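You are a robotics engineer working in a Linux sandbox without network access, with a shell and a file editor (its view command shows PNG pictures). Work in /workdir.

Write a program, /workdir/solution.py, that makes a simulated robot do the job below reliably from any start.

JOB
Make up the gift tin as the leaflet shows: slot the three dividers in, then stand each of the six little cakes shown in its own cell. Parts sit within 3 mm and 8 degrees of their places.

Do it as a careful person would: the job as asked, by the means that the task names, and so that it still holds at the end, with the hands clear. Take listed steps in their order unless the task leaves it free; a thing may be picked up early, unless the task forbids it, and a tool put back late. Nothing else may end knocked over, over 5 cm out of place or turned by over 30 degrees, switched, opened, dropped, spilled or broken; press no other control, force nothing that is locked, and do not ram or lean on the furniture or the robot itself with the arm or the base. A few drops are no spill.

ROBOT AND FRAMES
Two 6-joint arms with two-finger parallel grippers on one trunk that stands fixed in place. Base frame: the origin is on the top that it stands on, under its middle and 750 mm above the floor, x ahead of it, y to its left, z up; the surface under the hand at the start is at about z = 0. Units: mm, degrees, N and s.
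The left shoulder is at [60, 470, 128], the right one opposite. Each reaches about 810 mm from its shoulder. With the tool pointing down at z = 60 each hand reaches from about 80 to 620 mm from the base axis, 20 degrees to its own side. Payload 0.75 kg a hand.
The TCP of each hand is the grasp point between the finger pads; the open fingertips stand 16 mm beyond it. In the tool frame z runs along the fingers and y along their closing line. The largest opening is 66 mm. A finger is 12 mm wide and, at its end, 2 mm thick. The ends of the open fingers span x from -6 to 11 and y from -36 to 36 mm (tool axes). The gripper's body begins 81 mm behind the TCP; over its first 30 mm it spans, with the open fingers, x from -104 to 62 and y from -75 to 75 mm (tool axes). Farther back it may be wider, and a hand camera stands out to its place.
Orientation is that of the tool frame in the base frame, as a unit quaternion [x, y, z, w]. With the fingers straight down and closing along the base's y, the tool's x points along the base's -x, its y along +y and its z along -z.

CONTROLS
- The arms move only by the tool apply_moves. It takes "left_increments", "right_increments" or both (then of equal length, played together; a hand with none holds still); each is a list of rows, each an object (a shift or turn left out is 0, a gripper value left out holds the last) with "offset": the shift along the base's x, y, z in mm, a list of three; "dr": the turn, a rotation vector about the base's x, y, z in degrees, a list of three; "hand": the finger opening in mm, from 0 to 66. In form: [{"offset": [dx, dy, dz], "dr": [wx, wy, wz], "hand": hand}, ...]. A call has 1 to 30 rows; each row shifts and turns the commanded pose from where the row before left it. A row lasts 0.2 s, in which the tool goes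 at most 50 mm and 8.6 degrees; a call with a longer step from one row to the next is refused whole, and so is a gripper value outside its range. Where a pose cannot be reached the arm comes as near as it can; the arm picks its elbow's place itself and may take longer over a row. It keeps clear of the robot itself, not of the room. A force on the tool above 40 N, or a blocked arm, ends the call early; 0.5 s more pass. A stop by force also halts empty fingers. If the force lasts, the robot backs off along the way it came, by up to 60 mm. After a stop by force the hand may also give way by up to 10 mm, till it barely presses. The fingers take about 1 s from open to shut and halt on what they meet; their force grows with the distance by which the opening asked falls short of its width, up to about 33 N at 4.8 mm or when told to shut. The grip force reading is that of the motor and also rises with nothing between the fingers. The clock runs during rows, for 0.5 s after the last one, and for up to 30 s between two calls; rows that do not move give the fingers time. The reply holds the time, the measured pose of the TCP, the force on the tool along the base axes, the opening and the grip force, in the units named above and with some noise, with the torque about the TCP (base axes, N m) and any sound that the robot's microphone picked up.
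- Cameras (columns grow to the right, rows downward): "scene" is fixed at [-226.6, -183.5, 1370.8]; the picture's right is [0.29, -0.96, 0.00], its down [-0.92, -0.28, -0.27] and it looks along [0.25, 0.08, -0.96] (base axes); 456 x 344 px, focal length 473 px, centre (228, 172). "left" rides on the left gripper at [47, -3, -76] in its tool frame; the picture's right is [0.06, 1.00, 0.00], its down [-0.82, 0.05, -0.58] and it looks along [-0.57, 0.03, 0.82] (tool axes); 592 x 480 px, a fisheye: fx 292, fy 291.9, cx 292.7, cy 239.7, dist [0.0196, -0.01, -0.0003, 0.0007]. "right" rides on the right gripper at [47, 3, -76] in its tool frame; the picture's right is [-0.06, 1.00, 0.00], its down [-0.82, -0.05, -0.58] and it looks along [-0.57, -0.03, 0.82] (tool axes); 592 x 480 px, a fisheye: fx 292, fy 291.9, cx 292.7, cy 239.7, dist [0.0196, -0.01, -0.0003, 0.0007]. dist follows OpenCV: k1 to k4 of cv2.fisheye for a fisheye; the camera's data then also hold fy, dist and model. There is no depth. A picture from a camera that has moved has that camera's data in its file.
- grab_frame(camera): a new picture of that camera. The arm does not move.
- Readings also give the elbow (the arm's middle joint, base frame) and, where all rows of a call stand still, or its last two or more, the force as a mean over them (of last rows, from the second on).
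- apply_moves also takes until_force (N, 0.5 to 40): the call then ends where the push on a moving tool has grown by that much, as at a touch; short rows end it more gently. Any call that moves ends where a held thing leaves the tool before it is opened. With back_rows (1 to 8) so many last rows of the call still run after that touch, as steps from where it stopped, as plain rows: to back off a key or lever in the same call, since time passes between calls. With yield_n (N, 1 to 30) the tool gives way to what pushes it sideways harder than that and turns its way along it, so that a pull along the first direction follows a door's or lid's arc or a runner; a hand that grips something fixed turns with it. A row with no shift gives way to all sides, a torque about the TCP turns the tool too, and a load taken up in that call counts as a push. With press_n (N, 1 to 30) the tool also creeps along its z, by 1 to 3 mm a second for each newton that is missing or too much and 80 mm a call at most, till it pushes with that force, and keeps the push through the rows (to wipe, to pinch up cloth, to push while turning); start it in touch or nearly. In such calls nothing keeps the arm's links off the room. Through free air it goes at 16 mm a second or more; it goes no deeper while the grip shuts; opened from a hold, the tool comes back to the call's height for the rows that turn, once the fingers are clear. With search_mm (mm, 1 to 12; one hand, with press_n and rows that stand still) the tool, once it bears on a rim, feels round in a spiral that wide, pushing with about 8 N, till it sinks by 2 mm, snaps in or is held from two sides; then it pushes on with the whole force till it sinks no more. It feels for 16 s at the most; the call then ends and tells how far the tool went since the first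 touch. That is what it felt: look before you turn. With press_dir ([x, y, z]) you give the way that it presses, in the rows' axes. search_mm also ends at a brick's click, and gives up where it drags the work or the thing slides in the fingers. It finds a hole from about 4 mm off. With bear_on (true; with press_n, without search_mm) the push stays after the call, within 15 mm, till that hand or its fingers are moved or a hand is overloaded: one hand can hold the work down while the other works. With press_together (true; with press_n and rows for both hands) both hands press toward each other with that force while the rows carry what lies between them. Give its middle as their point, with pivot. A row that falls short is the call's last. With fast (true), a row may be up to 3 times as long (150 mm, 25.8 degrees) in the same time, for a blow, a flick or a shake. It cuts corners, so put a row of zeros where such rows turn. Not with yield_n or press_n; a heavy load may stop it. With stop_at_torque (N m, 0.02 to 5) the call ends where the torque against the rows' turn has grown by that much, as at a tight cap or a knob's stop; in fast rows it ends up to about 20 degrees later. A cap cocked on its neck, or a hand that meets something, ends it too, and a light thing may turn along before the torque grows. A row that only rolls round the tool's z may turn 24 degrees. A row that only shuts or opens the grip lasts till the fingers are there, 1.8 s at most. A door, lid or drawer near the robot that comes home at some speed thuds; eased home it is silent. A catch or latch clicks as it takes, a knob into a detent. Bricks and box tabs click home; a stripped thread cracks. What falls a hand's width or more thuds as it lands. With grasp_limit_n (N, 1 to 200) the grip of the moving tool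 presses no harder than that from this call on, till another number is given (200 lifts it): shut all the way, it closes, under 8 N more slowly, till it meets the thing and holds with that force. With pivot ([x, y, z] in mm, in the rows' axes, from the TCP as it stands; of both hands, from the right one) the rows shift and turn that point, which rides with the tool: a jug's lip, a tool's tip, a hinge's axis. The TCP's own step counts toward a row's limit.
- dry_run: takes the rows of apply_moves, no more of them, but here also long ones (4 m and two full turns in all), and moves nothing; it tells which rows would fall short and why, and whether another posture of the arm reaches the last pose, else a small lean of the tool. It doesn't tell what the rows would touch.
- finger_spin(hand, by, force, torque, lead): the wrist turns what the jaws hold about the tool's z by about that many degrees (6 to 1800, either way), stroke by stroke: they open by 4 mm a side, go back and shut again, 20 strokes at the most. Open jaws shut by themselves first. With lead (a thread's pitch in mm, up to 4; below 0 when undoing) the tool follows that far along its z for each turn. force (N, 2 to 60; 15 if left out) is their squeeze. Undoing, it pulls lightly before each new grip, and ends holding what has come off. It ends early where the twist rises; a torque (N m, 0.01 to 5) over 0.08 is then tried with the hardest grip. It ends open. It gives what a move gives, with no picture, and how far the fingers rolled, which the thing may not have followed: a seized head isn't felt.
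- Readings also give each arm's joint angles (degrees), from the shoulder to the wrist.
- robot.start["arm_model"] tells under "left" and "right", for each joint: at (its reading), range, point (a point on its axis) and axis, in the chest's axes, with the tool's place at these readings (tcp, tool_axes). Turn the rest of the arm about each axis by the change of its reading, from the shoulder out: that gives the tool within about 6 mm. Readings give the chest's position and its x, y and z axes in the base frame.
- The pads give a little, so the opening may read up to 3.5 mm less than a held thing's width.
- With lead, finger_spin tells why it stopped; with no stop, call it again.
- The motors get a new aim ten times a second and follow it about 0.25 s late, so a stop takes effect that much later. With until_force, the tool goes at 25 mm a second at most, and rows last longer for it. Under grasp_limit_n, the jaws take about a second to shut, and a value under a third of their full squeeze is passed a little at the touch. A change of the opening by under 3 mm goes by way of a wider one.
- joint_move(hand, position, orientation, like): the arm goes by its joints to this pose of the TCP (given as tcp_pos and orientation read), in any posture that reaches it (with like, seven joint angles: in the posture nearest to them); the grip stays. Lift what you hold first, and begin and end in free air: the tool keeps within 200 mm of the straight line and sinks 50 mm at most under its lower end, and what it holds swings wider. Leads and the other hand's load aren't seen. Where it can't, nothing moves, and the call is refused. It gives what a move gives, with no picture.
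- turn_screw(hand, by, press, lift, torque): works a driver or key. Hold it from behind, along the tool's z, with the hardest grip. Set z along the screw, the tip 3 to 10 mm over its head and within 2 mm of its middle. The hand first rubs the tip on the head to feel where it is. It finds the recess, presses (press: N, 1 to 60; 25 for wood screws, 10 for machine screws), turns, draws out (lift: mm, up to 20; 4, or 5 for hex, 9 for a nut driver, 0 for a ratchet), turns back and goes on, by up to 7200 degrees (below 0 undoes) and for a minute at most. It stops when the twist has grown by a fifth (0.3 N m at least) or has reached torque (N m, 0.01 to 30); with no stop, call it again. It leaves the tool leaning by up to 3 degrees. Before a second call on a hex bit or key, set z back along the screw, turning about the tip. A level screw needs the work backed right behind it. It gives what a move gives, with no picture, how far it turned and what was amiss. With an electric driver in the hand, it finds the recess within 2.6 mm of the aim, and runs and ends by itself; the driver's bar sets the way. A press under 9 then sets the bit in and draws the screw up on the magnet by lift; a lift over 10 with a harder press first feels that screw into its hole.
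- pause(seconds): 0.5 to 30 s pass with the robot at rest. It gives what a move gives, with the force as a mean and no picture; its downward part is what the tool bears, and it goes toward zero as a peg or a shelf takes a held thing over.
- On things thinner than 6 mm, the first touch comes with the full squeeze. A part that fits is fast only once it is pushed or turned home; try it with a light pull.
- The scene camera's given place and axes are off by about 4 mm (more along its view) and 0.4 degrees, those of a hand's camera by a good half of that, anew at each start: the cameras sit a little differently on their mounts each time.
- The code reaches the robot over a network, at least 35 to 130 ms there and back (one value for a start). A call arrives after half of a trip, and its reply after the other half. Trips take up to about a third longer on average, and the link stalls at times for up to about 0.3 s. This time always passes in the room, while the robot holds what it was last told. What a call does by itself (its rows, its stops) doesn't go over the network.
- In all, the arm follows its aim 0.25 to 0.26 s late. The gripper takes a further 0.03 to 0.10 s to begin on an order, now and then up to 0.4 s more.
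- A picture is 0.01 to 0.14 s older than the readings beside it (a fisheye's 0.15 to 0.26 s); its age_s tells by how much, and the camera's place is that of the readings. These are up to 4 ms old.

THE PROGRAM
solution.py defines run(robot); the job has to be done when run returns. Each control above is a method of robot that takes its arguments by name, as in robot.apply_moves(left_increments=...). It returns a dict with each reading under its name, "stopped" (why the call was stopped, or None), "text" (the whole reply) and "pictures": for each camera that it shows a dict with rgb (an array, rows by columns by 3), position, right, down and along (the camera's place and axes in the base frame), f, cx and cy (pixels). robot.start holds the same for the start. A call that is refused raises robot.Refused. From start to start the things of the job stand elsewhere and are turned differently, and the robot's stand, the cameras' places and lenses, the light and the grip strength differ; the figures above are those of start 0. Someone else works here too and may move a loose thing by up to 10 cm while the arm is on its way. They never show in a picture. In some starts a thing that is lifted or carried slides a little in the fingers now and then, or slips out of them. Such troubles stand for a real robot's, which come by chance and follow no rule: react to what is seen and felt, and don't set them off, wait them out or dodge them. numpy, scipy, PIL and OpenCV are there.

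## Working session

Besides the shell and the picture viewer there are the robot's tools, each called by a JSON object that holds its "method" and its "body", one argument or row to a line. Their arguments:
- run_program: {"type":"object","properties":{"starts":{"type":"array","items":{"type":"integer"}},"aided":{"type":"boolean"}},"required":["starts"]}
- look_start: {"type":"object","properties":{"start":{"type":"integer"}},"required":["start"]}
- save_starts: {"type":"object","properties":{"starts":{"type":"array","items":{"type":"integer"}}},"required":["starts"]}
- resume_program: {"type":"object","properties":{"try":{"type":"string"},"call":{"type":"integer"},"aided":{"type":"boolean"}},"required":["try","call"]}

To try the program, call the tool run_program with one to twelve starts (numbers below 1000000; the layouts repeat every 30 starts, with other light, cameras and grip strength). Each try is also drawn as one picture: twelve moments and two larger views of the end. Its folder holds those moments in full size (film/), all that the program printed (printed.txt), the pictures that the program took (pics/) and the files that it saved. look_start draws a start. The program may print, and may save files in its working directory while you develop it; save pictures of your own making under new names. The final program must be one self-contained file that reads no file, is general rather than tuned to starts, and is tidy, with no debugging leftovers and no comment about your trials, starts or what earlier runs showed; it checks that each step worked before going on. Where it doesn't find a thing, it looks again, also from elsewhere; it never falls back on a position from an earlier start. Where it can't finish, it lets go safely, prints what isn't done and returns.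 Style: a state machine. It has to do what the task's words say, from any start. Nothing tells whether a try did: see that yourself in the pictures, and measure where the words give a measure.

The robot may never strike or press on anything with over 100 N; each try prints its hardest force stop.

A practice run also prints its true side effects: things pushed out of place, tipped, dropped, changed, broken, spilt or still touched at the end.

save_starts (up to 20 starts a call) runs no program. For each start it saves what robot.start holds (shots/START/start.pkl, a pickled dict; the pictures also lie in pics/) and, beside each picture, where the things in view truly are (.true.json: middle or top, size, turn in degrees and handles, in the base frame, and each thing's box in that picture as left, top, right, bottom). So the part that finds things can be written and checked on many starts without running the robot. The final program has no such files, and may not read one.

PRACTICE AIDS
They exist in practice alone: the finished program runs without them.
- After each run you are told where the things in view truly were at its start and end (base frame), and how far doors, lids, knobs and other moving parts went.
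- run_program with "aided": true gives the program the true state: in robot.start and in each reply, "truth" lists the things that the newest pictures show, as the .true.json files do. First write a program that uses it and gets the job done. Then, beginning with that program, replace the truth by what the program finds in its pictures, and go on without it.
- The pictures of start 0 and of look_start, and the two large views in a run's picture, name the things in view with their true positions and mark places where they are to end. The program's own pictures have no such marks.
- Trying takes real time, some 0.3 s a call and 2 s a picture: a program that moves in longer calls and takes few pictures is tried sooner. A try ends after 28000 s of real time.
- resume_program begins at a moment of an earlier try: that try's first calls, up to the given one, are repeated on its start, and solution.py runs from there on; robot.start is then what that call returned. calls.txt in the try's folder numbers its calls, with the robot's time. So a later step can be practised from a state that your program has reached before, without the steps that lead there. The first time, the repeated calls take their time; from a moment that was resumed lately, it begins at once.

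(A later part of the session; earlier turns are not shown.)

```bash
cd /workdir && cat src/45_parts.py
```

```text
# ---------------------------------------------------------------- the parts

# The fingers come with one of the gapes beyond the part's width, shut with a force in N, and let go by a gape again.
# They are sure to have the part if they stay farther apart than felt.
Handling = namedtuple("Handling", "gapes force felt release")


class Part:
    """A loose thing with its pose, None while unknown, and its place in the tin, None if it stays out."""

    def __init__(self, name, body, points, width):
        self.name, self.body, self.points, self.width = name, body, points, width
        self.pose = self.place = None
        self.placed = False
        self.spins = (0, 180)  # turns about its z after which it looks the same

    @property
    def solid(self):
        return self.body.carried_by(self.pose)


class Divider(Part):
    """Its x runs along it and its z up."""

    handling = Handling(gapes=(26, 14), force=200, felt=0.5, release=12)

    def __init__(self, name, length, place):
        body = Solid(Pose(), np.array([length / 2, 1.1, 13]))
        super().__init__(name, body, body.skin(14), 2)
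        self.length, self.place = length, place

    def outline(self, eye):
        edges = []
        for one, two in itertools.combinations([X, Y, Z, -X, -Y, -Z], 2):
            middle, along = (one + two) * self.body.half, np.cross(one, two) * (self.body.half - 0.8)
            if one @ two == 0 and ((eye - middle) @ one) * ((eye - middle) @ two) < 0:
                line = middle - along, middle + along, one + two
                edges.append(straight_edges([line], gold_edge, 3 if along[0] else 1.2, gap=2))
        return edges

    def guesses(self, view):
        gold = cv2.morphologyEx((is_card(view.smooth) * view.usable > 0.5).astype(np.uint8), cv2.MORPH_CLOSE, disc(5))
        for contour in cv2.findContours(gold, cv2.RETR_EXTERNAL, cv2.CHAIN_APPROX_NONE)[0]:
            flat = view.at_height(contour[:, 0], 27)[:, :2].astype(np.float32)
            middle, sides, yaw = cv2.minAreaRect(flat)
            whole = view.shows(contour + ring(3, 0, 8)[:, :2]).all()
            if whole and abs(max(sides) - self.length) < 22 and min(sides) < 40:
                yield Pose((*middle, BOARD_TOP + 13), turn(Z * (yaw + 90 * (sides[0] < sides[1]))))

    def fit(self, views, start, screens, prior, reaches):
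        match = match_edges([view.sighting(self.outline, start.moved, screens) for view in views], prior, reaches)
        trace('  divider', match.x, match.found, match.sought)
        return match.share / 0.45, start.moved(match.x)

    def find(self, views, start, screens, supports):
        return self.fit(views, start, screens, spread(6, 6, 1.5, 1, 1, 4), (16, 10, 6, 4, 3))

    def track(self, views, start, screens, supports):
        return self.fit(views, start, screens, spread(2, 3, 0.4, 0.3, 0.3, 1.5), (14, 8, 4, 3))

    def track_held(self, views, start, screens, rise):
        return self.fit(views, start, screens, spread(3, 0.4, 1.5 * rise, 0.5, 3, 0.6), (14, 8, 4, 3))

    def misfit(self, goal):
        """The farthest that an end is from its place."""
        ends = goal.to_local(self.pose.to_world(np.outer((-0.5, 0.5), X * self.length)))
        return np.linalg.norm((np.abs(ends) - X * self.length / 2) * (1, 1, 0.6), axis=1).max()

    def grips(self):
        """Tool poses in the divider's frame, each with its awkwardness."""
        return [(abs(along) / 40 + abs(lean) / 15, pointing_down((along, 0, 3), yaw, lean) @ Pose(-TIP))
                for along in (0, -22, 22, -32, 32, -55, 55) for yaw in (0, 180) for lean in (0, -10, 10, -20, 20)
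                if abs(along) < self.length / 3]


def lathe(profile):
    return np.vstack([ring(radius, height - CAKE_MIDDLE) for radius, height in profile])


def cap(centre, lowest):
    return [(15.75 * math.cos(angle), centre + 15.75 * math.sin(angle)) for angle in np.radians(range(lowest, 91, 13))]


def zigzag():
    """The piping on a fondant, in pixels of half a millimetre."""
    along = np.linspace(-10.3, 10.3, 300)
    curve = np.c_[-8.5 * np.sin(along * np.pi / 4.55), along]
    spots = lattice(np.arange(-9, 9.1, 0.5), np.arange(-10.5, 10.6, 0.5))
    return np.exp(-np.square(spots[:, :, None] - curve).sum(-1).min(-1) / 1.5).astype(np.float32)


CAKE_MIDDLE = 16.0  # a cake's origin, over its bottom
CUP = lathe([(13.5, 0), (17, 10)])
BALL = lathe(cap(17.2, -27))
DOME = lathe([(15.7, 10)] + cap(14.3, -1))
MACARON = lathe([(16.3, 10), (16.3, 25.5), (14.5, 28.5), (11, 30)])
FONDANT = np.vstack([lathe([(8, 10), (8, 28), (6, 30)])[::2] + (x, y, 0) for x in (-6, 6) for y in (-6, 6)])
ZIGZAG = zigzag()

# Colours are (log red/green, log blue/green): as printed on the leaflet, and as iced, with its leeway.
Flavour = namedtuple("Flavour", "shape printed colour leeway brightness")
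FLAVOURS = {
    "pink fondant": Flavour(FONDANT, (0.26, 0.1), (0.29, 0.12), (0.2, 0.16), (55, 400)),
    "lemon fondant": Flavour(FONDANT, (0.05, -0.69), (0.07, -1.15), (0.2, 0.52), (45, 400)),
    "chocolate truffle": Flavour(BALL, (0.21, -0.1), (0.36, -0.22), (0.125, 0.16), (20, 125)),
    "coconut ball": Flavour(BALL, (-0.06, -0.08), (-0.07, -0.03), (0.08, 0.06), (80, 400)),
    "green macaron": Flavour(MACARON, (-0.32, -0.66), (-0.32, -0.62), (0.17, 0.3), (45, 400)),
    "purple macaron": Flavour(MACARON, (0.2, 0.45), (0.23, 0.56), (0.2, 0.26), (45, 400)),
    "raspberry dome": Flavour(DOME, (0.86, 0.07), (1.15, 0.05), (0.62, 0.55), (35, 400)),
    "apricot dome": Flavour(DOME, (0.42, -0.7), (0.46, -0.9), (0.24, 0.46), (45, 400)),
}


class Crop:
    """The part of a view around a place, resampled in mm on a plane that faces the camera."""

    GRID = lattice(*2 * [np.linspace(-30, 30, 51)], [0])[:, :, 0]
    DIRECTIONS = ring(1, 0)[:, :2]
    REACHES = (DIRECTIONS @ GRID[..., :2].reshape(-1, 2).T).astype(np.float32)

    def __init__(self, view, place, screens):
        self.frame = facing(place, view.camera.p - place)
        self.distance = math.dist(view.camera.p, place)
        grid = self.frame.to_world(self.GRID)
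        self.rgb = cv2.GaussianBlur(view.sample(view.project(grid)), (0, 0), 0.6)
        self.open = view.sees(grid, screens)
        self.cluttered = hidden(screens, view.camera.p, 2 * grid - view.camera.p)

    def silhouette(self, points, softness):
        """How much of each spot the convex hull of the points covers."""
        local = self.frame.to_local(points)
        flat = local[:, :2] / (1 - local[:, 2:] / self.distance)
        beyond = (self.REACHES - (flat @ self.DIRECTIONS.T).max(0)[:, None].astype(np.float32)).max(0)
        return ramp(beyond, softness, -softness).reshape(self.open.shape)


class Cake(Part):
    """Its z runs from the paper cup to the top; a fondant's piped strokes run along its x."""

    handling = Handling(gapes=(18, 10, 5), force=4, felt=18, release=5)
    LEANS = (0, -15, 15, -30, 25, 35, -45, -55)
    HELD_AT = TIP - Z * 4.5

    def __init__(self, name):
        self.flavour = FLAVOURS[name]
        shape = self.flavour.shape
        super().__init__(name, Solid(Pose(), (17, 17, 16), True), np.vstack([CUP, shape]), 34)
        self.square = shape is FONDANT
        if not self.square:
            self.spins = range(0, 360, 15)

    def coloured(self, rgb):
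        r, b, v = chroma(rgb)
        (red, blue), (red_leeway, blue_leeway), (dimmest, brightest) = self.flavour[2:]
        off = np.hypot((r - red) / red_leeway, (b - blue) / blue_leeway)
        return ramp(off, 1.25, 0.85) * ramp(v, 0.8 * dimmest, dimmest) * ramp(v, 1.15 * brightest, brightest)

    def guesses(self, view):
        icing = cv2.morphologyEx((self.coloured(view.smooth) * view.usable > 0.5).astype(np.uint8), cv2.MORPH_OPEN, disc(3))
        _, _, stats, centres = cv2.connectedComponentsWithStats(cv2.morphologyEx(icing, cv2.MORPH_CLOSE, disc(7)))
        for pixels, place in zip(stats[1:, cv2.CC_STAT_AREA], view.at_height(centres[1:], 25)):
            if 100 < pixels * (math.dist(place, view.camera.p) / view.focal[0]) ** 2 < 1400:
                yield Pose(place)

    def evidence(self, crop):
        """Where the crop shows this cake's icing and where icing or a paper cup, and how much that counts."""
        icing = ndimage.grey_opening(self.coloured(crop.rgb), 3)
        whole = ndimage.grey_opening(np.maximum(icing, is_cup(crop.rgb)), 2)
        decoration = disc(3 if self.flavour.shape is BALL else 7)
        icing, whole = (cv2.morphologyEx(layer, cv2.MORPH_CLOSE, decoration) for layer in (icing, whole))
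        weight = crop.open * np.clip(whole + is_board(crop.rgb) + is_wood(crop.rgb) + crop.cluttered, 0.3, 1)
        return (icing, whole), (weight, weight * (1 - crop.cluttered * ramp(whole - icing, 0, 0.2)))

    def draw(self, crop, pose, softness):
        """The evidence that the cake would give in this pose."""
        icing, cup = (crop.silhouette(pose.to_world(points), softness) for points in (self.flavour.shape, CUP))
        from_above = crop.frame.R[:, 2] @ pose.R[:, 2] > 0
        return np.array([icing if from_above else icing * (1 - cup), np.minimum(icing + cup, 1)])

    def fit(self, crops, start, supports, free=False):
        """Shift a pose, and if free also turn it, till the cake looks as the crops show it and rests on something."""
        seen, weights = np.swapaxes([self.evidence(crop) for crop in crops], 0, 1)
        steps = np.eye(6)[[True, True, True, free, free, self.square]]
        feet = self.points if free or start.tilt > 1 else -CAKE_MIDDLE * Z[None]

        def misses(x, softness):
            pose = start.moved(x @ steps)
            miss = (np.array([self.draw(crop, pose, softness) for crop in crops]) - seen) * weights
            miss[:, 1] *= np.where(miss[:, 1] > 0, 1.2, 0.8)  # other things are dark too
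            return np.r_[miss.ravel(), x / 12, 5 * clearance(supports, pose.to_world(feet)) if supports else x / 2]

        x = np.zeros(len(steps))
        for softness in (5, 4, 4, 3, 3, 2, 2, 1.5, 1.5):
            miss = misses(x, softness)
            slopes = np.array([misses(x + step, softness) - miss for step in np.eye(len(x)) / 10]) * 10
            x -= np.linalg.solve(slopes @ slopes.T, slopes @ miss)
        pose = start.moved(x @ steps)
        drawn = np.array([self.draw(crop, pose, 1.5) * crop.open for crop in crops])
        iced = (drawn * seen)[:, 0].sum() / (drawn[:, 0].sum() + 10)
        return (1 - np.square(misses(x, 1.5)).sum() / (drawn.sum() + 1)) * min(2 * iced, 1) / 0.7, pose

    def icing_edge(self, inside, outside):
        """Glossy icing loses its colour at the rim, but still stands out against the cup."""
        darker = brighter(outside, inside)
        return np.maximum(self.coloured(inside) * np.maximum(1 - self.coloured(outside), darker),
                          darker * is_cup(outside) * (self.flavour.shape is not BALL))

    def outline(self, eye):
        points = self.flavour.shape
        local = facing(eye, -eye).to_local(points)
        hull = points[cv2.convexHull(np.float32(local[:, :2] / local[:, 2:]), returnPoints=False)[:, 0]]
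        return [straight_edges(zip(hull, np.roll(hull, 1, 0), hull), self.icing_edge, 1)]

    def fit_outline(self, views, start, screens, rise, reaches):
        """Fit the rim of the icing. The cake may be off in height by about rise, and squeezed out of shape."""
        def place(x):
            return start.shifted(x[:3]).spun(x[3])

        def squeezed(x):
            return place(x) @ Pose(R=np.diag(1 + np.r_[x[4:], 0] / 100))

        prior = spread(2, 2, rise, 3, 8, 8) if self.square else spread(2, 2, rise, 0.01, 3, 3)
        match = match_edges([view.sighting(self.outline, squeezed, screens) for view in views], prior, reaches)
        trace('  outline', match.x, match.found, match.sought)
        return match.share / 0.3, place(match.x)

    def sharpened(self, views, pose, screens):
        if pose.tilt > 1:
            return pose
        pose = self.turned_to_piping(views, pose) if self.square else pose
        quality, sharp = self.fit_outline(views, pose, screens, 0.2, (7, 4, 3))
        return sharp if quality > 1.4 else pose

    def find(self, views, start, screens, supports):
        crops = [Crop(view, start.p, screens) for view in views]
        quality, pose = max((self.fit(crops, Pose(start.p).spun(yaw), supports) for yaw in (0, 45)[:1 + self.square]), key=first)
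        benefit = 0.043 + 0.05 * np.mean([crop.cluttered for crop in crops]) ** 2
        fits = [(quality + benefit, self.sharpened(views, pose, screens))]
        if quality + benefit < 1.4:
            lying = [Pose(start.p, turn(Z * yaw) @ turn(Y * 95)) for yaw in range(0, 360, 90)]
            fits += [self.fit(crops, guess, supports, free=True) for guess in [pose] + lying]
        trace('  cake', self.name, len(views), *(f'{0.7 * q:.3f}/{p.tilt:.0f}' for q, p in fits))
        return max(fits, key=first)

    def track(self, views, start, screens, supports):
        quality, pose = self.fit([Crop(view, start.p, screens) for view in views], start, supports)
        return quality, self.sharpened(views, Pose(pose.p, start.R), screens)

    def track_held(self, views, start, screens, rise):
        return self.fit_outline(views, start, screens, rise, (16, 8, 4, 3))

    def turned_to_piping(self, views, pose):
        top = lattice(*2 * [np.arange(-15, 15.1, 0.5)], [14.5])[:, :, 0]

        def likeness(yaw):
            faces = (view.sample(view.project(pose.spun(yaw).to_world(top)))[..., 1] for view in views)
            return sum(np.abs(cv2.matchTemplate(face, ZIGZAG, cv2.TM_CCOEFF_NORMED)).max() ** 2 for face in faces)

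        rough = max(range(-90, 90, 6), key=likeness)
        return pose.spun(max(range(rough - 4, rough + 5), key=likeness))

    def misfit(self, goal):
        """The distance from its place, or the like for a turn: 8 degrees count as 3 mm."""
        twist = wrap(heading(self.pose.R[:, 0]) - heading(goal.R[:, 0]), 180) * self.square
        return max(math.dist(self.pose.p, goal.p), math.hypot(twist, self.pose.tilt) * 3 / 8)

    def grips(self):
        """Tool poses in the cake's frame, each with its awkwardness. A tipped cake is best taken across its axis."""
        tipped = self.pose.tilt > (45 if self.square else 5)
        level = Pose(self.pose.p).spun(heading(self.pose.R[:, 2 if tipped else 0]))
        return [(abs(lean) / 25 + (3 * (yaw % 90 > 0) + (yaw % 180 > 0)) * tipped,
                 self.pose.inverse() @ level @ pointing_down((0, 0, 0), yaw, lean) @ Pose(-self.HELD_AT))
                for yaw in range(0, 360, 90 if self.square else 15) for lean in self.LEANS]
```

```bash
cd /workdir && cat src/50_scene.py src/60_moves.py
```

```text
# ---------------------------------------------------------------- the scene

class Scene:
    """What is known of where things are. The board, as first seen, fixes the frame."""

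    def __init__(self, robot):
        readings = dict(robot.start)
        self.robot = robot
        self.arms = [Arm(robot, side, readings) for side in ("left", "right")]
        self.board = self.tin = self.leaflet = None
        self.tin_doubt = spread(4, 4, 3)
        self.stand = Pose()
        self.dividers = [Divider("long divider", 176, LONG_SLOT)] + [Divider("short divider", 117, slot) for slot in SHORT_SLOTS]
        self.cakes = [Cake(name) for name in FLAVOURS]
        self.clips = {}

    def other(self, arm):
        return self.arms[arm is self.arms[0]]

    def arms_by_nearness(self, place):
        return sorted(self.arms, key=lambda arm: math.dist(arm.linkage.shoulder, place))

    def furniture(self):
        """The stand, the arms' bases, and the leaflet or, till it is found, all the room that it may take."""
        leaflets = [self.leaflet] if self.leaflet else [self.board @ Pose((BOARD_HALF[0], y, 0)) for y in (-400, 0, 400)]
        groups = [(STAND, self.stand)] + [(LEAFLET, pose) for pose in leaflets]
        groups += [(ARM_BASE, Pose(arm.linkage.shoulder * (1, 1, 0))) for arm in self.arms]
        return [solid.carried_by(pose) for solids, pose in groups for solid in solids]

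    def parts(self, but=None):
        return [part for part in self.dividers + self.cakes if part.pose and part is not but]

    def screens(self, but=None):
        """All that stands on the table or the board."""
        tin = [solid.carried_by(self.tin) for solid in [TIN_BASE] + TIN_WALLS]
        return self.furniture() + tin + [part.solid for part in self.parts(but)]

    def solids(self, but=None):
        return [*ROOM, BOARD.carried_by(self.board), *self.clips.values()] + self.screens(but)

    def overview(self):
        return View(self.robot.grab_frame(camera="scene")["pictures"]["scene"])

    def find_board(self, view):
        _, board = view.find_pattern([(is_board(view.smooth) - is_wood(view.smooth), (0, 0), BOARD_HALF)],
                                     (270, 0, BOARD_TOP), 300, range(-45, 46, 3), 8)
        match = match_edges([view.sighting(board_outline, board.slid)], spread(15, 15, 3), (12, 6, 3))
        if match.share > 0.3:
            self.board = board.slid(match.x)
        return match.share > 0.3

    def find_tin(self, view):
        rgb = view.smooth
        green = is_tin(rgb) * ramp(chroma(rgb)[0], -0.12, -0.2)
        score, tin = view.find_pattern([(is_lining(rgb) * ramp(rgb.max(-1), 100, 130) - 4 * green, (0, 0), (50, 80)),
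                                        (5 * green - is_board(rgb) - is_wood(rgb), (0, 0), (64, 93))],
                                       self.board.p + Z * 22, 130, range(-90, 90, 5), 3)
        if score > 0.9:
            self.move_tin(tin)
            self.tin_doubt = spread(4, 4, 3)
        return score > 0.9

    def find_stand(self, views):
        match = match_edges([view.sighting(stand_outline, lambda x: Pose((*x, 0))) for view in views], spread(8, 8), (20, 10, 5, 3))
        self.stand = Pose((*match.x, 0))
        trace('stand', match.x, match.found, match.sought)

    def find_leaflet(self, views):
        paper = is_paper(views[-1].smooth) - is_wood(views[-1].smooth) - is_board(views[-1].smooth)
        score, foot = views[-1].find_pattern([(paper, (12, 0), (8, SHEET_HALF)), (-paper, (-8, 0), (8, SHEET_HALF))],
                                             self.board.to_world(X * 170), 220, range(-20, 21, 2))
        match = match_edges([view.sighting(lambda eye: [SHEET_EDGES], lambda x: foot.slid(x) @ SHEET) for view in views],
                            spread(10, 20, 3), (30, 20, 10, 5, 3))
        trace('leaflet', score, foot, match.x, match.found, match.sought)
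        if score > 1.2 and match.share > 0.6:
            self.leaflet = foot.slid(match.x)

    def read_panel(self, view):
        """The cakes that the leaflet shows in the six cells, or None if they can't be told."""
        shown = []
        for cell in CELLS:
            spots = (np.vstack([ring(radius, 0) for radius in (5, 8, 11)]) + cell.p * (1, 1, 0)) * PANEL_SCALE
            pixels = view.project((self.leaflet @ PANEL).to_world(spots))
            colours = view.sample(pixels)
            colour = chroma(np.median(colours[colours.sum(1) >= np.median(colours.sum(1))], 0))[:2]
            off, cake = min(((math.dist(colour, cake.flavour.printed), cake) for cake in self.cakes), key=first)
            trace('  panel', cake.name, off)
            if off > 0.22 or cake in shown or not view.shows(pixels).all():
                return None
            shown.append(cake)
        return shown

    def look(self, *arms):
        """Take a picture with each hand, and learn from them where the hands and the tin truly are."""
        views = [arm.photograph() for arm in arms]
        tools = [arm.pose for arm in arms]
        blocks = [np.arange(6) + 3 + 6 * k for k in range(len(arms))]
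        for arm in self.arms:
            if arm.held:
                arm.held.pose = arm.load
        screens = self.furniture() + [part.solid for part in self.parts()]

        def sightings(arm, view, tool, block):
            def seen(x):
                return (tool.nudged(x[block]) @ arm.mount).inverse()

            arm.mask_gripper(view)
            view.screens = self.other(arm).solids()
            return [Sighting(view, board_outline, lambda x: seen(x) @ self.board, screens),
                    Sighting(view, tin_outline, lambda x: seen(x) @ self.tin.slid(x), screens)]

        prior = linalg.block_diag(self.tin_doubt, *(arm.calibration.doubt(arm.joints) for arm in arms))
        unsure = np.sqrt(np.diag(prior).max())
        match = match_edges(sum(map(sightings, arms, views, tools, blocks), []), prior,
                            (45, 30, 15, 6, 3) if unsure > 3.5 else (16, 8, 4, 3))
        trace('look', ''.join(a.side[0] for a in arms), match.x, match.found, match.sought)
        if match.found[1::2].sum() < 0.2 * match.sought[1::2].sum() - 10:
            raise TinMoved("the tin is not where it was")
        self.move_tin(self.tin.slid(match.x))
        self.tin_doubt = np.linalg.inv(match.information + match.stiffness)[:3, :3] + spread(0.2, 0.2, 0.08)
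        for arm, view, tool, block in zip(arms, views, tools, blocks):
            information, pull = match.about(block)
            true = tool.nudged(match.x[block])
            arm.calibration.learn(arm.joints, information, pull + information @ (true.step_from(arm.reading) - match.x[block]))
            view.camera = true @ arm.mount
        return views

    def move_tin(self, pose):
        for part in self.parts():
            if part.placed:
                part.pose = pose @ self.tin.inverse() @ part.pose
        self.tin = pose

    def locate(self, part, views):
        """Find a part in the views, where it was or else anywhere. It is lost if it should be seen and isn't."""
        screens = self.screens(part)

        def showing(pose):
            return [view for view in views if math.dist(view.camera.p, pose.p) < 420
                    and view.sees(pose.to_world(part.points), screens).mean() > 0.6]

        def fitted(pose):
            return part.find(showing(pose), pose, screens, self.solids(part))

        if part.pose and not showing(part.pose):
            return
        fits = [fitted(part.pose) if part.pose else (0, None)]
        taken = [other.pose for other in self.parts(part)]
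        for guess in (guess for view in views if fits[0][0] < 1.15 for guess in part.guesses(view)):
            if all(math.dist(guess.p, pose.p) > 15 for pose in taken) and math.dist(guess.p, self.board.p) < 500 and showing(guess):
                fits.append(fitted(guess))
                taken.append(guess)
        quality, pose = max(fits, key=first)
        if part.pose or pose: trace(' locate', part.name, part.pose, '->', pose, float(quality))
        part.pose = pose if quality > 1 else None

    def locate_loose(self, views, but=None):
        for part in self.dividers + self.cakes:
            if not part.placed and part is not but:
                self.locate(part, views)

    def misfit(self, part):
        return part.misfit(self.tin @ part.place)

    def track(self, part, views):
        """Follow a part through a small move; tells whether it was found."""
        quality, pose = part.track(views, part.pose, self.screens(part), self.solids(part))
        trace(' track', part.name, pose, pose.step_from(part.pose), quality)
        if quality > 1:
            part.pose = pose
        return quality > 1

    def measure_hold(self, arm, *watchers, standing_at=None):
        """See how the held part sits in the fingers now; tells whether it was seen there."""
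        part, views = arm.held, self.look(arm, *watchers)
        start = Pose((*arm.load.p[:2], standing_at or arm.load.p[2]), arm.load.R)
        trace('STANDS' if standing_at else 'HELD', part.name, arm.opening)
        quality, pose = part.track_held(views, start, self.screens(part), 0.3 if standing_at else 2)
        trace(' track', part.name, pose, pose.step_from(arm.load), quality)
        if quality > 1:
            arm.grip = pose.inverse() @ arm.pose
        part.pose = arm.load
        return quality > 1


# ---------------------------------------------------------------- planning moves

# grip is the tool's pose in the part's frame. The part goes from source to goal, which is in the tin's frame if in_tin.
Plan = namedtuple("Plan", "arm grip opening source goal in_tin")

HOVER = 32.0  # how far back along the fingers the hand stops before and after a grip


def hovering(tool, distance=HOVER):
    return tool @ Pose(-Z * distance)


class Planner:
    """Chooses routes, viewpoints and grips that keep the arms clear of the scene."""

    def __init__(self, scene):
        self.scene = scene

    @staticmethod
    def room(arm, q, opening, solids):
        """The least gap around the hand, less an allowance for its less well known parts."""
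        tool, tips = arm.pose_at(q), finger_skin(opening)
        if arm.held:
            tips = np.vstack([tips, arm.grip.to_local(arm.held.points)])
        return min(clearance(solids, tool.to_world(tips)), clearance(solids, tool.to_world(HAND_SKIN)) - 4,
                   clearance(solids, arm.forearm(q).to_world(FOREARM_SKIN)) - 15)

    def obstacles(self, arm):
        return self.scene.solids(arm.held) + self.scene.other(arm).solids()

    def route(self, arm, goal):
        """Postures that lead to a tool pose, with more room the farther they are from its ends; None if there are none."""
        solids, here = self.obstacles(arm), arm.pose
        start, end = arm.joints, arm.solve(goal)
        ends = [(pose.p, self.room(arm, q, arm.opening, solids)) for pose, q in ((here, start), (goal, end))]

        def raised(pose, height):
            return np.clip(arm.solve(pose.shifted(Z * max(height - pose.p[2], 0))), *arm.linkage.limits.T)

        def drawn_in(q):
            return np.r_[q[0], -6, 95, 0, 80, q[5]]

        def between(a, b):
            length = math.dist(arm.linkage.tool(a).p, arm.linkage.tool(b).p)
            return list(np.linspace(a, b, int(max(length / 28, np.abs(b - a).max() / 7)) + 2)[1:])

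        def free(q, wanted):
            needed = min(wanted, *(room + 0.2 * math.dist(place, arm.pose_at(q).p) for place, room in ends))
            return self.room(arm, q, arm.opening, solids) > needed - 2

        inside = [drawn_in(start), drawn_in(end)]
        ways = (0, []), (90, []), (170, []), (90, inside), (170, inside), (120, [arm.solve(arm.home)])
        for wanted, (height, detour) in itertools.product((20, 10), ways):
            corners = [start, raised(here, height), *detour, raised(goal, height), end]
            path = sum((between(a, b) for a, b in zip(corners, corners[1:]) if b is end or np.abs(b - a).max() > 0.1), [])
            if all(free(q, wanted) for q in path):
                return path
        return None

    def travel(self, arm, goal):
        path = self.route(arm, goal)
        if path is None:
            raise Trouble(f"no free way for the {arm.side} arm")
        arm.follow(path)

    def park(self, arm):
        if np.linalg.norm(arm.home.step_from(arm.pose)) > 30:
            self.travel(arm, arm.home)

    def aim(self, arm, points, distance, dislike, but=None):
        """Bring a hand's camera to where it sees the points; dislike rates the direction from them to it."""
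        middle = points.mean(0)
        solids = self.obstacles(arm)
        screens = self.scene.screens(but) + self.scene.other(arm).solids()
        here, options = arm.joints, []
        for yaw, lean, off_axis, farther in itertools.product(range(0, 360, 15), (25, 10, -5, -20, -35, -50), (8, 22), (1, 1.3)):
            axes = pointing_down(middle, yaw, lean).R
            back = -axes @ turn(Y * -off_axis)[:, 2]
            tool = Pose(middle + back * distance * farther - axes @ arm.mount.p, axes)
            q = arm.linkage.joints(tool)
            if arm.linkage.margin(q) > 4:
                framed = arm.last_view.shows(arm.last_view.pixels((tool @ arm.mount).to_local(points)))
                options.append((dislike(back) + 10 * (1 - framed.mean()) + 2 * farther + np.abs(q - here).max() / 200, tool))

        @functools.cache
        def hindrance(tool):
            if self.room(arm, arm.solve(tool), arm.opening, solids) < 25:
                return math.inf
            return 10 * hidden(screens, (tool @ arm.mount).p, points).mean()

        for _ in range(6):
            cost, tool = cheapest(options, hindrance)
            path = tool and self.route(arm, tool)
            trace(' aim', arm.side, middle, float(cost), tool, bool(path))
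            if path:
                arm.follow(path)
                return True
            options = [option for option in options if tool and math.dist(option[1].p, tool.p) > 50]
        return False

    def choose(self, part, goals):
        """The easiest Plan that takes the part to one of goals(arm, grip): (cost, pose, in_tin) each."""
        solids, known = self.scene.solids(part), {}

        def strain(arm, tool, opening):
            key = arm.side, opening, *np.round(tool.p / 2), *np.round(30 * tool.R.ravel())
            if key not in known:
                postures = [arm.solve(pose) for pose in (tool, hovering(tool), tool.shifted(Z * 40))]
                margin = min(map(arm.linkage.margin, postures))
                room = min(self.room(arm, q, opening, solids) for q in postures) if margin > 0 else 0
                roll = np.abs(postures[0][[3, 5]]).sum()
                known[key] = 8 / room + 2 * ramp(margin, 15, 0) + roll / 200 if room > 0.5 else math.inf
            return known[key]

        best = math.inf, None
        for (awkward, grip), arm in itertools.product(sorted(part.grips(), key=first), self.scene.arms):
            if awkward < best[0]:
                taking, opening = cheapest([(0.7 * k, part.width + gape) for k, gape in enumerate(part.handling.gapes)],
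                                           lambda opening: strain(arm, part.pose @ grip, opening))
                if awkward + taking < best[0]:
                    putting, goal = cheapest(goals(arm, grip), lambda goal: strain(
                        arm, (self.scene.tin if goal[1] else Pose()) @ goal[0] @ grip, part.width + part.handling.release))
                    if awkward + taking + putting < best[0]:
                        best = awkward + taking + putting, Plan(arm, grip, opening, part.pose, *goal)
        trace(' choose', part.name, float(best[0]), len(known))
        return best[1]

    def into(self, part, place):
        return self.choose(part, lambda arm, grip: [(0, (place.spun(angle), True)) for angle in part.spins])

    def free_spots(self, cake):
        """A few roomy spots on the board or the table, well off the board's edge, each with its cost."""
        scene, spots = self.scene, []
        things = scene.screens(cake) + list(scene.clips.values())
        for x, y in itertools.product(range(-260, 101, 20), range(-300, 301, 20)):
            inside = min(BOARD_HALF[0] - abs(x), BOARD_HALF[1] - abs(y))
            spot = scene.board.to_world((x, y, BOARD_TOP * (inside > 0)))
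            room = clearance(things, spot[None] + Z * CAKE_MIDDLE, 80)
            if abs(inside) >= 30 and room > 38 and TIN_BASE.carried_by(scene.tin).distance(spot) > 0 and spot[0] > 30:
                spots.append((100 / room + 0.5 * (inside < 0) + math.dist(spot, cake.pose.p) / 300, spot))
        chosen = []
        for cost, spot in sorted(spots, key=first):
            if all(math.dist(spot, other) > 70 for _, other in chosen):
                chosen.append((cost, spot))
        return chosen[:5]

    def aside(self, cake):
        """A plan that stands a cake on a free spot, or else lays it there with its top toward the arm."""
        spots = self.free_spots(cake)

        def goals(arm, grip):
            for lean in cake.LEANS:
                level = Pose(R=pointing_down((0, 0, 0), 0, lean).R @ grip.R.T)
                if level.tilt < 22 or abs(level.tilt - cake.pose.tilt) < 8:
                    height = -level.to_world(cake.points)[:, 2].min()
                    for (cost, spot), yaw in itertools.product(spots, range(0, 360, 30)):
                        goal = Pose(spot + Z * height, turn(Z * yaw) @ level.R)
                        askew = abs(wrap(heading(goal.R[:, 2]) - heading(arm.linkage.shoulder - spot)))
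                        yield cost + (level.tilt / 6 if level.tilt < 22 else 14 + askew / 20), (goal, False)

        return self.choose(cake, goals)
```

```bash
cd /workdir && cat src/70_job.py src/dev_head.py src/dev_main.py dev/build.sh
```

```text
# ---------------------------------------------------------------- the job

class State(Enum):
    PREPARE = auto()
    SURVEY = auto()
    READ_LEAFLET = auto()
    NEXT_PART = auto()
    FIND = auto()
    CHECK_FIT = auto()
    CHOOSE_GRIP = auto()
    PICK = auto()
    CARRY = auto()
    SLOT_IN = auto()
    SET_DOWN = auto()
    RELEASE = auto()
    FINAL_CHECK = auto()
    RECOVER = auto()
    FIND_TIN = auto()
    GIVE_UP = auto()
    FINISH = auto()
    DONE = auto()


def from_slant(angle):
    """Rates the direction to a camera by how far it is from so many degrees off the vertical."""
    return lambda back: abs(angle_between(back, Z) - angle) / 10


def from_direction(direction):
    return lambda back: angle_between(back, np.array(direction, float)) / 15


class Job:
    """The state machine. Each state is the method of its name and returns the next state."""

    GOOD_FIT, SUSPECT_FIT = 2.0, 2.6
    PATIENCE = 10  # tries and troubles with one part

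    def __init__(self, robot):
        self.robot = robot
        self.scene = Scene(robot)
        self.planner = Planner(self.scene)
        self.order = list(self.scene.dividers)
        self.part = self.plan = None
        self.efforts = Counter()
        self.checked = False

    def run(self):
        state = State.PREPARE
        while state is not State.DONE:
            trace('STATE', state.name, self.part and self.part.name)
            try:
                state = getattr(self, state.name.lower())()
            except (Trouble, self.robot.Refused) as trouble:
                print(f"{state.name.lower()}: {trouble}")
                trace('TROUBLE', trouble)
                state = self.after(state, trouble)
        undone = [part.name for part in self.order if not part.placed] + ["the cakes"] * (len(self.order) == 3)
        print("Not done: " + ", ".join(undone) if undone else "The gift tin is made up.")

    def after(self, state, trouble):
        self.efforts[self.part] += 1
        if state in (State.GIVE_UP, State.FINISH):
            return State.FINISH if state is State.GIVE_UP else State.DONE
        if self.efforts[self.part] > self.PATIENCE:
            return State.GIVE_UP
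        if self.part is None:
            return State.PREPARE
        return State.FIND_TIN if isinstance(trouble, TinMoved) else State.RECOVER

    # ---- getting to know the table

    def prepare(self):
        for arm in self.scene.arms:
            arm.line(arm.home, 40)
            if not arm.find_mount(arm.photograph()):
                raise Trouble(f"the {arm.side} camera does not see its fingers")
            arm.mask_gripper(arm.last_view)
        return State.SURVEY

    def survey(self):
        scene = self.scene
        overview = scene.overview()
        if not (scene.find_board(overview) and scene.find_tin(overview)):
            raise Trouble("the board and the tin are not in sight")
        trace('BOARD', scene.board)
        views = []
        for arm in scene.arms:
            side = np.sign(arm.home.p[1])
            self.planner.travel(arm, pointing_down(scene.board.to_world((0, side * 200, 200)), -side * 70, 15))
            views += scene.look(arm)
            arm.gain = views[-1].gain
            self.planner.travel(arm, pointing_down(scene.board.to_world((0, side * 120, 190)), -side * 80))
            views += scene.look(arm)
            if self.planner.aim(arm, ring(STAND_RADIUS + 10, 20, 12), 280, from_direction((1, side, 1.5))):
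                views += scene.look(arm)
            self.planner.park(arm)
        scene.find_stand(views)
        scene.locate_loose(views)
        return State.READ_LEAFLET

    def read_leaflet(self):
        scene, views = self.scene, []
        for y in (40, -100, 180):
            foot = scene.board.to_world(np.linspace((170, y - 260, 0), (170, y + 260, 0), 15))
            views += self.look_at(foot, 260, from_direction((-1, 0, 1)))
            scene.find_leaflet(views)
            if scene.leaflet:
                panel = (scene.leaflet @ PANEL).to_world([cell.p * (1, 1, 0) for cell in CELLS])
                views += self.look_at(panel, 200, from_direction((-1, 0, 0.7)))
                cakes = scene.read_panel(views[-1])
                if cakes:
                    for cake, cell in zip(cakes, CELLS):
                        cake.place = cell
                    self.order += cakes
                    return State.NEXT_PART
        raise Trouble("the leaflet can't be read")

    def look_at(self, points, distance, dislike, but=None):
        """A picture by the nearer hand if it can get there, else by the other one, as a list."""
        for arm in self.scene.arms_by_nearness(points.mean(0)):
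            self.planner.park(self.scene.other(arm))
            if self.planner.aim(arm, points, distance, dislike, but):
                return self.scene.look(arm)
        return []

    # ---- one part after the other

    def next_part(self):
        for self.part in self.order:
            if not self.part.placed:
                return State.FIND
        return State.FINISH if self.checked else State.FINAL_CHECK

    def find(self):
        """Look closely at the part; if it isn't there, search the table outward from where it was."""
        scene, part = self.scene, self.part
        last_seen = (part.pose or scene.board).p
        spots = scene.board.to_world(lattice((-300, -150, 20), range(-340, 341, 170), [20]).reshape(-1, 3))
        spots = sorted((spot for spot in spots if spot[0] > -60), key=lambda spot: math.dist(spot, last_seen))
        for spot in [last_seen] + spots:
            if part.pose and self.inspect(part):
                return State.CHECK_FIT
            scene.locate_loose(self.look_at(spot + ring(110, 0, 12), 270, from_slant(10), part))
        raise Trouble(f"the {part.name} is nowhere to be seen")

    def inspect(self, part):
        """Measure a part in two close pictures from different sides, a cake in its cell in one from above."""
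        scene, views = self.scene, []

        def slant():
            return 45 if isinstance(part, Divider) else 0 if scene.misfit(part) < 6 else 25

        def dislike(back):
            alike = sum(ramp(angle_between(back, view.camera.p - part.pose.p), 45, 0) for view in views)
            return 6 * alike + from_slant(slant())(back) + 3 * abs(back @ part.pose.R[:, 0]) * isinstance(part, Divider)

        for _ in range(4):
            aimed_at = part.pose.p
            views += self.look_at(part.pose.to_world(part.body.skin(40)), 180, dislike, part)
            scene.locate(part, views)
            if not part.pose:
                break
            if math.dist(part.pose.p, aimed_at) > 20:
                views.clear()
            if len(views) >= (2 if slant() else 1):
                scene.locate_loose(views, but=part)
                return True
        return False

    def check_fit(self):
        trace('MISFIT', self.part.name, self.scene.misfit(self.part), (self.scene.tin @ self.part.place).inverse() @ self.part.pose)
        self.part.placed = self.scene.misfit(self.part) < self.GOOD_FIT
        if self.part.placed:
            return State.NEXT_PART
        self.efforts[self.part] += 1
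        return State.CHOOSE_GRIP if self.efforts[self.part] <= self.PATIENCE else State.GIVE_UP

    def choose_grip(self):
        scene, part = self.scene, self.part
        if isinstance(part, Divider):
            scene.clips.setdefault(part, Solid(part.pose.shifted(-Z * part.pose.p[2]), (part.length / 2, 7, 18)))
            self.plan = self.planner.into(part, part.place)
            if not self.plan and part is scene.dividers[1]:
                self.plan = self.planner.into(part, scene.dividers[2].place)  # the other arm takes it on from there
        else:
            self.plan = part.pose.tilt < 5 and self.planner.into(part, part.place) or self.planner.aside(part)
        if not self.plan:
            raise Trouble(f"there is no way to take the {part.name}")
        trace('PLAN', self.plan.arm.side, part.pose @ self.plan.grip, self.plan.opening, self.goal @ self.plan.grip, self.goal)
        return State.PICK

    @property
    def goal(self):
        return self.scene.tin @ self.plan.goal if self.plan.in_tin else self.plan.goal

    def pick(self):
        scene, part, (arm, grip, opening, source, *_) = self.scene, self.part, self.plan
        self.checked = False
        self.planner.park(scene.other(arm))
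        arm.set_fingers(opening)
        self.planner.travel(arm, hovering(part.pose @ grip, HOVER + 15))
        for _ in range(3):
            arm.settle(hovering(part.pose @ grip), 1.5)
            if not scene.track(part, scene.look(arm)) or math.dist(part.pose.p, source.p) > 8:
                raise Trouble(f"the {part.name} is no longer where it was")
            if math.dist(hovering(part.pose @ grip).p, arm.pose.p) < 3:
                break
        arm.settle(part.pose @ grip, 1.2, 6)
        arm.set_fingers(0, part.handling.force)
        trace('GRIP', arm.opening, arm.readings[arm.side + '_grip_force'], (part.pose @ grip).step_from(arm.pose))
        if arm.opening > part.width + 5:
            raise Trouble(f"the fingers met something beside the {part.name}")
        offset = arm.pose.to_local(part.pose.p)
        arm.held, arm.grip = part, Pose((offset[0], grip.inverse().p[1], offset[2]), grip.R.T).inverse()
        return State.CARRY

    def holds(self, arm):
        return arm.opening > self.part.handling.felt or self.scene.measure_hold(arm)

    def check_hold(self, *arms):
        if not (self.scene.measure_hold(*arms) or self.holds(arms[0])):
            raise Trouble(f"the {self.part.name} is not in the fingers")

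    def carry(self):
        arm, part = self.plan.arm, self.part
        arm.line(arm.pose.shifted(Z * max(50 - arm.load.to_world(part.points)[:, 2].min(), 0)), 8)
        if not self.holds(arm):
            raise Trouble(f"the {part.name} did not come along")
        self.planner.travel(arm, Pose((*self.goal.p[:2], 68), self.goal.R) @ arm.grip)
        return State.SLOT_IN if isinstance(part, Divider) else State.SET_DOWN

    def watch(self, pose):
        """Have the free hand watch the held divider at this pose from the side. Returns the arms that see it."""
        arm, part = self.plan.arm, self.part
        other = self.scene.other(arm)
        part.pose = arm.load
        watching = self.planner.aim(other, pose.to_world(part.body.skin(40)), 220,
                                    lambda back: from_slant(50)(back) + 5 * (1 - abs(back @ pose.R[:, 1])), part)
        return (arm, other) if watching else (arm,)

    def align(self, arms, offset, tolerance):
        """Bring the held part to its goal, moved by offset, by sight."""
        arm = arms[0]
        for attempt in range(5):
            arm.settle(self.goal @ offset @ arm.grip)
            self.check_hold(*arms)
            trace('ALIGN', self.part.misfit(self.goal @ offset), Pose().step_from(self.part.pose.inverse() @ self.goal @ offset))
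            if self.part.misfit(self.goal @ offset) < tolerance + 0.2 * attempt:
                return
        raise Trouble(f"the {self.part.name} could not be lined up")

    def slot_in(self):
        """Dip one end into the tin, ease it against the wall there, then lower the other end and push home."""
        arm, part = self.plan.arm, self.part

        def stage(along, height, dip):
            return Pose((along, 0, height), turn(Y * math.degrees(dip / part.length)))

        def go(*where):
            arm.line(self.goal @ stage(*where) @ arm.grip, 2, touching=where[1] < 20)
            trace(' stage', *where, Pose().step_from(arm.load.inverse() @ self.goal @ stage(*where)))
            return self.goal.to_local(arm.load.p)[0]

        arms = self.watch(self.goal @ stage(0, 33, 0))
        self.check_hold(*arms)
        self.align(arms, stage(-1.5, 33, 7), 1.3)
        along = go(-1.5, 24, 7)
        for _ in range(4):
            if along < 0.2:
                along = go(0.7, 24, 7)
        go(max(along + 0.3, 0.7), 15, 0)
        self.scene.tin_doubt += spread(1, 1, 0.5)
        self.check_hold(*arms)
        trace('DIPPED', part.misfit(self.goal @ stage(0, 15, 0)), Pose().step_from(part.pose.inverse() @ self.goal))
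        if part.misfit(self.goal @ stage(0, 15, 0)) > 5:
            raise Trouble(f"the {part.name} caught on the tin")
        go(0, -2, 0)
        return State.RELEASE

    def set_down(self):
        """Lower the part till it stands; lift it a little and try again while it comes down beside its goal."""
        arm = self.plan.arm
        self.check_hold(arm)
        arm.settle(self.goal.shifted(Z * 32) @ arm.grip, 1.5)
        self.align([arm], Pose(Z * 6 @ self.goal.R), 2)
        for tolerance in (0.9, 1.1, 1.3, 1.5, 1.5):
            arm.settle(self.goal.shifted(Z * 4) @ arm.grip, 1.2)
            arm.line(self.goal.shifted(-Z) @ arm.grip, 2, touching=True)
            judged = self.plan.in_tin and self.scene.measure_hold(arm, standing_at=self.goal.p[2])
            trace('SEATED', arm.load.step_from(self.goal), self.part.misfit(self.goal))
            if not judged or self.part.misfit(self.goal) < tolerance:
                break
        return State.RELEASE

    def release(self):
        arm, part = self.plan.arm, self.part
        arm.set_fingers(part.width + part.handling.release + 12 * (not self.plan.in_tin))
        arm.held = None
        part.pose = self.goal
        self.withdraw(arm)
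        return State.FIND

    def withdraw(self, arm):
        """Back an empty hand out along its fingers, and open it once it is clear."""
        if arm.pose.to_world(TIP)[2] < 55:
            back = hovering(arm.pose)
            arm.line(back.shifted(Z * max(55 - back.to_world(TIP)[2], 0)), 6)
            self.scene.tin_doubt += spread(1, 1, 0.5)
        arm.set_fingers(OPEN)

    def final_check(self):
        """Look at the whole tin from above; what seems to have moved is looked at closely once more."""
        scene = self.scene
        views = self.look_at(scene.tin.to_world([cell.p for cell in CELLS]), 260, from_slant(0))
        for part in self.order:
            scene.locate(part, views)
            part.placed = bool(views and part.pose) and scene.misfit(part) < self.SUSPECT_FIT
            trace('FINAL', part.name, part.pose and scene.misfit(part))
        self.checked = True
        return State.NEXT_PART

    # ---- when something has gone wrong, and the end

    def recover(self):
        for arm in self.scene.arms:
            if arm.held and self.holds(arm):
                return State.CARRY
            self.empty(arm)
        return State.FIND

    def empty(self, arm):
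        if arm.held:
            arm.held.pose = Pose((*arm.load.p[:2], 25), arm.load.R)
        arm.held = None
        if arm.opening < OPEN - 3:
            arm.set_fingers(max(arm.opening + 4, self.part.width + self.part.handling.release))
            self.withdraw(arm)

    def find_tin(self):
        scene = self.scene
        for arm in scene.arms:
            arm.line(arm.pose.shifted(Z * max(90 - arm.pose.p[2], 0)))
            self.planner.park(arm)
        if not scene.find_tin(scene.overview()):
            raise TinMoved("the tin is not in sight")
        self.look_at(scene.tin.to_world(TIN_EDGES[0].points[::8]), 260, from_slant(25))
        return State.RECOVER

    def give_up(self):
        """Put a part that is still held back where it was taken."""
        if self.plan and self.plan.arm.held:
            self.plan = self.plan._replace(goal=self.plan.source, in_tin=False)
            self.carry()
            self.set_down()
            self.release()
        return State.FINISH

    def finish(self):
        for arm in self.scene.arms:
            self.empty(arm)
            if self.scene.tin:
                self.planner.park(arm)
        return State.DONE


def run(robot):
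    Job(robot).run()
import pickle as _pickle, time as _time, traceback as _tb
np.set_printoptions(precision=2, suppress=True, linewidth=260)
_DEV = dict(calls=[], views=[], out=None, robot=None, truth={}, now={}, pics=0, snaps=[])
def _fmt(x):
    if isinstance(x, (float, np.floating)): return '%.2f' % x
    if isinstance(x, Pose): return '<%.1f %.1f %.1f y%.1f t%.1f>' % (*x.p, heading(x.R[:, 0]), x.tilt)
    if isinstance(x, np.ndarray): return '[' + ' '.join(('%.1f' if x.dtype.kind == 'f' else '%d') % v for v in x.ravel()) + ']'
    return str(x)
def trace(*a):
    n = _DEV['robot'].n if _DEV['robot'] else 0
    line = '[%d p%d] ' % (n, _DEV['pics']) + ' '.join(map(_fmt, a))
    if _DEV['out']: _DEV['out'].write(line + '\n'); _DEV['out'].flush()
_vinit = View.__init__
def _view_init(s, picture, gain=None):
    _vinit(s, picture, gain); s.index = picture.get('index')
    if s.index is not None: _DEV['views'].append(s)
View.__init__ = _view_init
_look = Scene.look
def _scene_look(s, *arms):
    views = _look(s, *arms)
    pr = lambda p: p and (p.p, p.R)
    for arm, v in zip(arms, views):
        _DEV['snaps'].append((v.index, dict(board=pr(s.board), tin=pr(s.tin), leaflet=pr(s.leaflet), stand=pr(s.stand), tool=pr(v.camera @ arm.mount.inverse()), opening=arm.opening,
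                                            held=arm.held and arm.held.name, grip=pr(arm.grip), parts=[(pr(p.pose), p.placed) for p in s.dividers + s.cakes],
                                            screens=[(pr(x.pose), x.half, x.round) for x in v.screens])))
    return views
Scene.look = _scene_look
class _Rec:
    def __init__(s, robot):
        s._r = robot; s.start = {k: v for k, v in robot.start.items() if k != 'truth'}; s.Refused = robot.Refused; s.n = 0
        _DEV['calls'].append(('start', {}, s._slim(robot.start)))
    def _slim(s, r):
        r = dict(r)
        if r.get('pictures'): r['pictures'] = {c: {k: v for k, v in p.items() if k != 'rgb'} for c, p in r['pictures'].items()}
        return r
    def __getattr__(s, name):
        if name.startswith('_'): raise AttributeError(name)
        def f(**k):
            s.n += 1
            try:
                r = getattr(s._r, name)(**k)
            except s.Refused as e:
                _DEV['calls'].append((name, k, str(e))); trace('REFUSED', e); raise
            if name == 'grab_frame':
                _DEV['pics'] += 1; r['pictures'][k['camera']]['index'] = _DEV['pics']
            _DEV['calls'].append((name, k, s._slim(r)))
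            extra = [l for l in r.get('text', '').split('\n') if not l.startswith(('left_', 'right_', 'time_s', 'chest', 'taken')) and 'joints allow' not in l and l.strip()]
            if extra: trace('TEXT', ' | '.join(extra)[:500])
            for t in r.get('truth') or []:
                if 'size' in t and name == 'grab_frame':
                    key = (t['name'], tuple(t['centre']), t['yaw'], t['tilt'])
                    if key not in _DEV['truth']:
                        _DEV['truth'][key] = 1; trace('   TRUE', t['name'], np.array(t['centre'], int), int(t['yaw']), t['tilt'])
            return {k: v for k, v in r.items() if k != 'truth'}
        return f
def _dev_run(robot, body, save=True):
    _DEV['out'] = _DEV['out'] or open('trace.txt', 'w'); rec = _DEV['robot'] = _Rec(robot)
    for t in robot.start.get('truth') or []:
        if 'size' in t: _DEV['truth'][(t['name'], tuple(t['centre']), t['yaw'], t['tilt'])] = 1
    t0, c0 = _time.time(), _time.process_time()
    try:
        body(rec)
    except Exception:
        trace(_tb.format_exc()); print(_tb.format_exc()[-900:])
    finally:
        trace('real', _time.time() - t0, 'cpu', _time.process_time() - c0)
        views = {v.index: (v.camera.p, v.camera.R, np.packbits(v.usable), v.gain) for v in _DEV['views']}
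        if save: _pickle.dump((_DEV['calls'], views), open('calls.pkl', 'wb')); _pickle.dump(dict(_DEV['snaps']), open('snaps.pkl', 'wb'))
_run = run
def run(robot): _dev_run(robot, _run)
cd /workdir; cat src/[1-9]*.py src/dev_head.py src/dev_main.py > solution.py; python -c "import solution"
```

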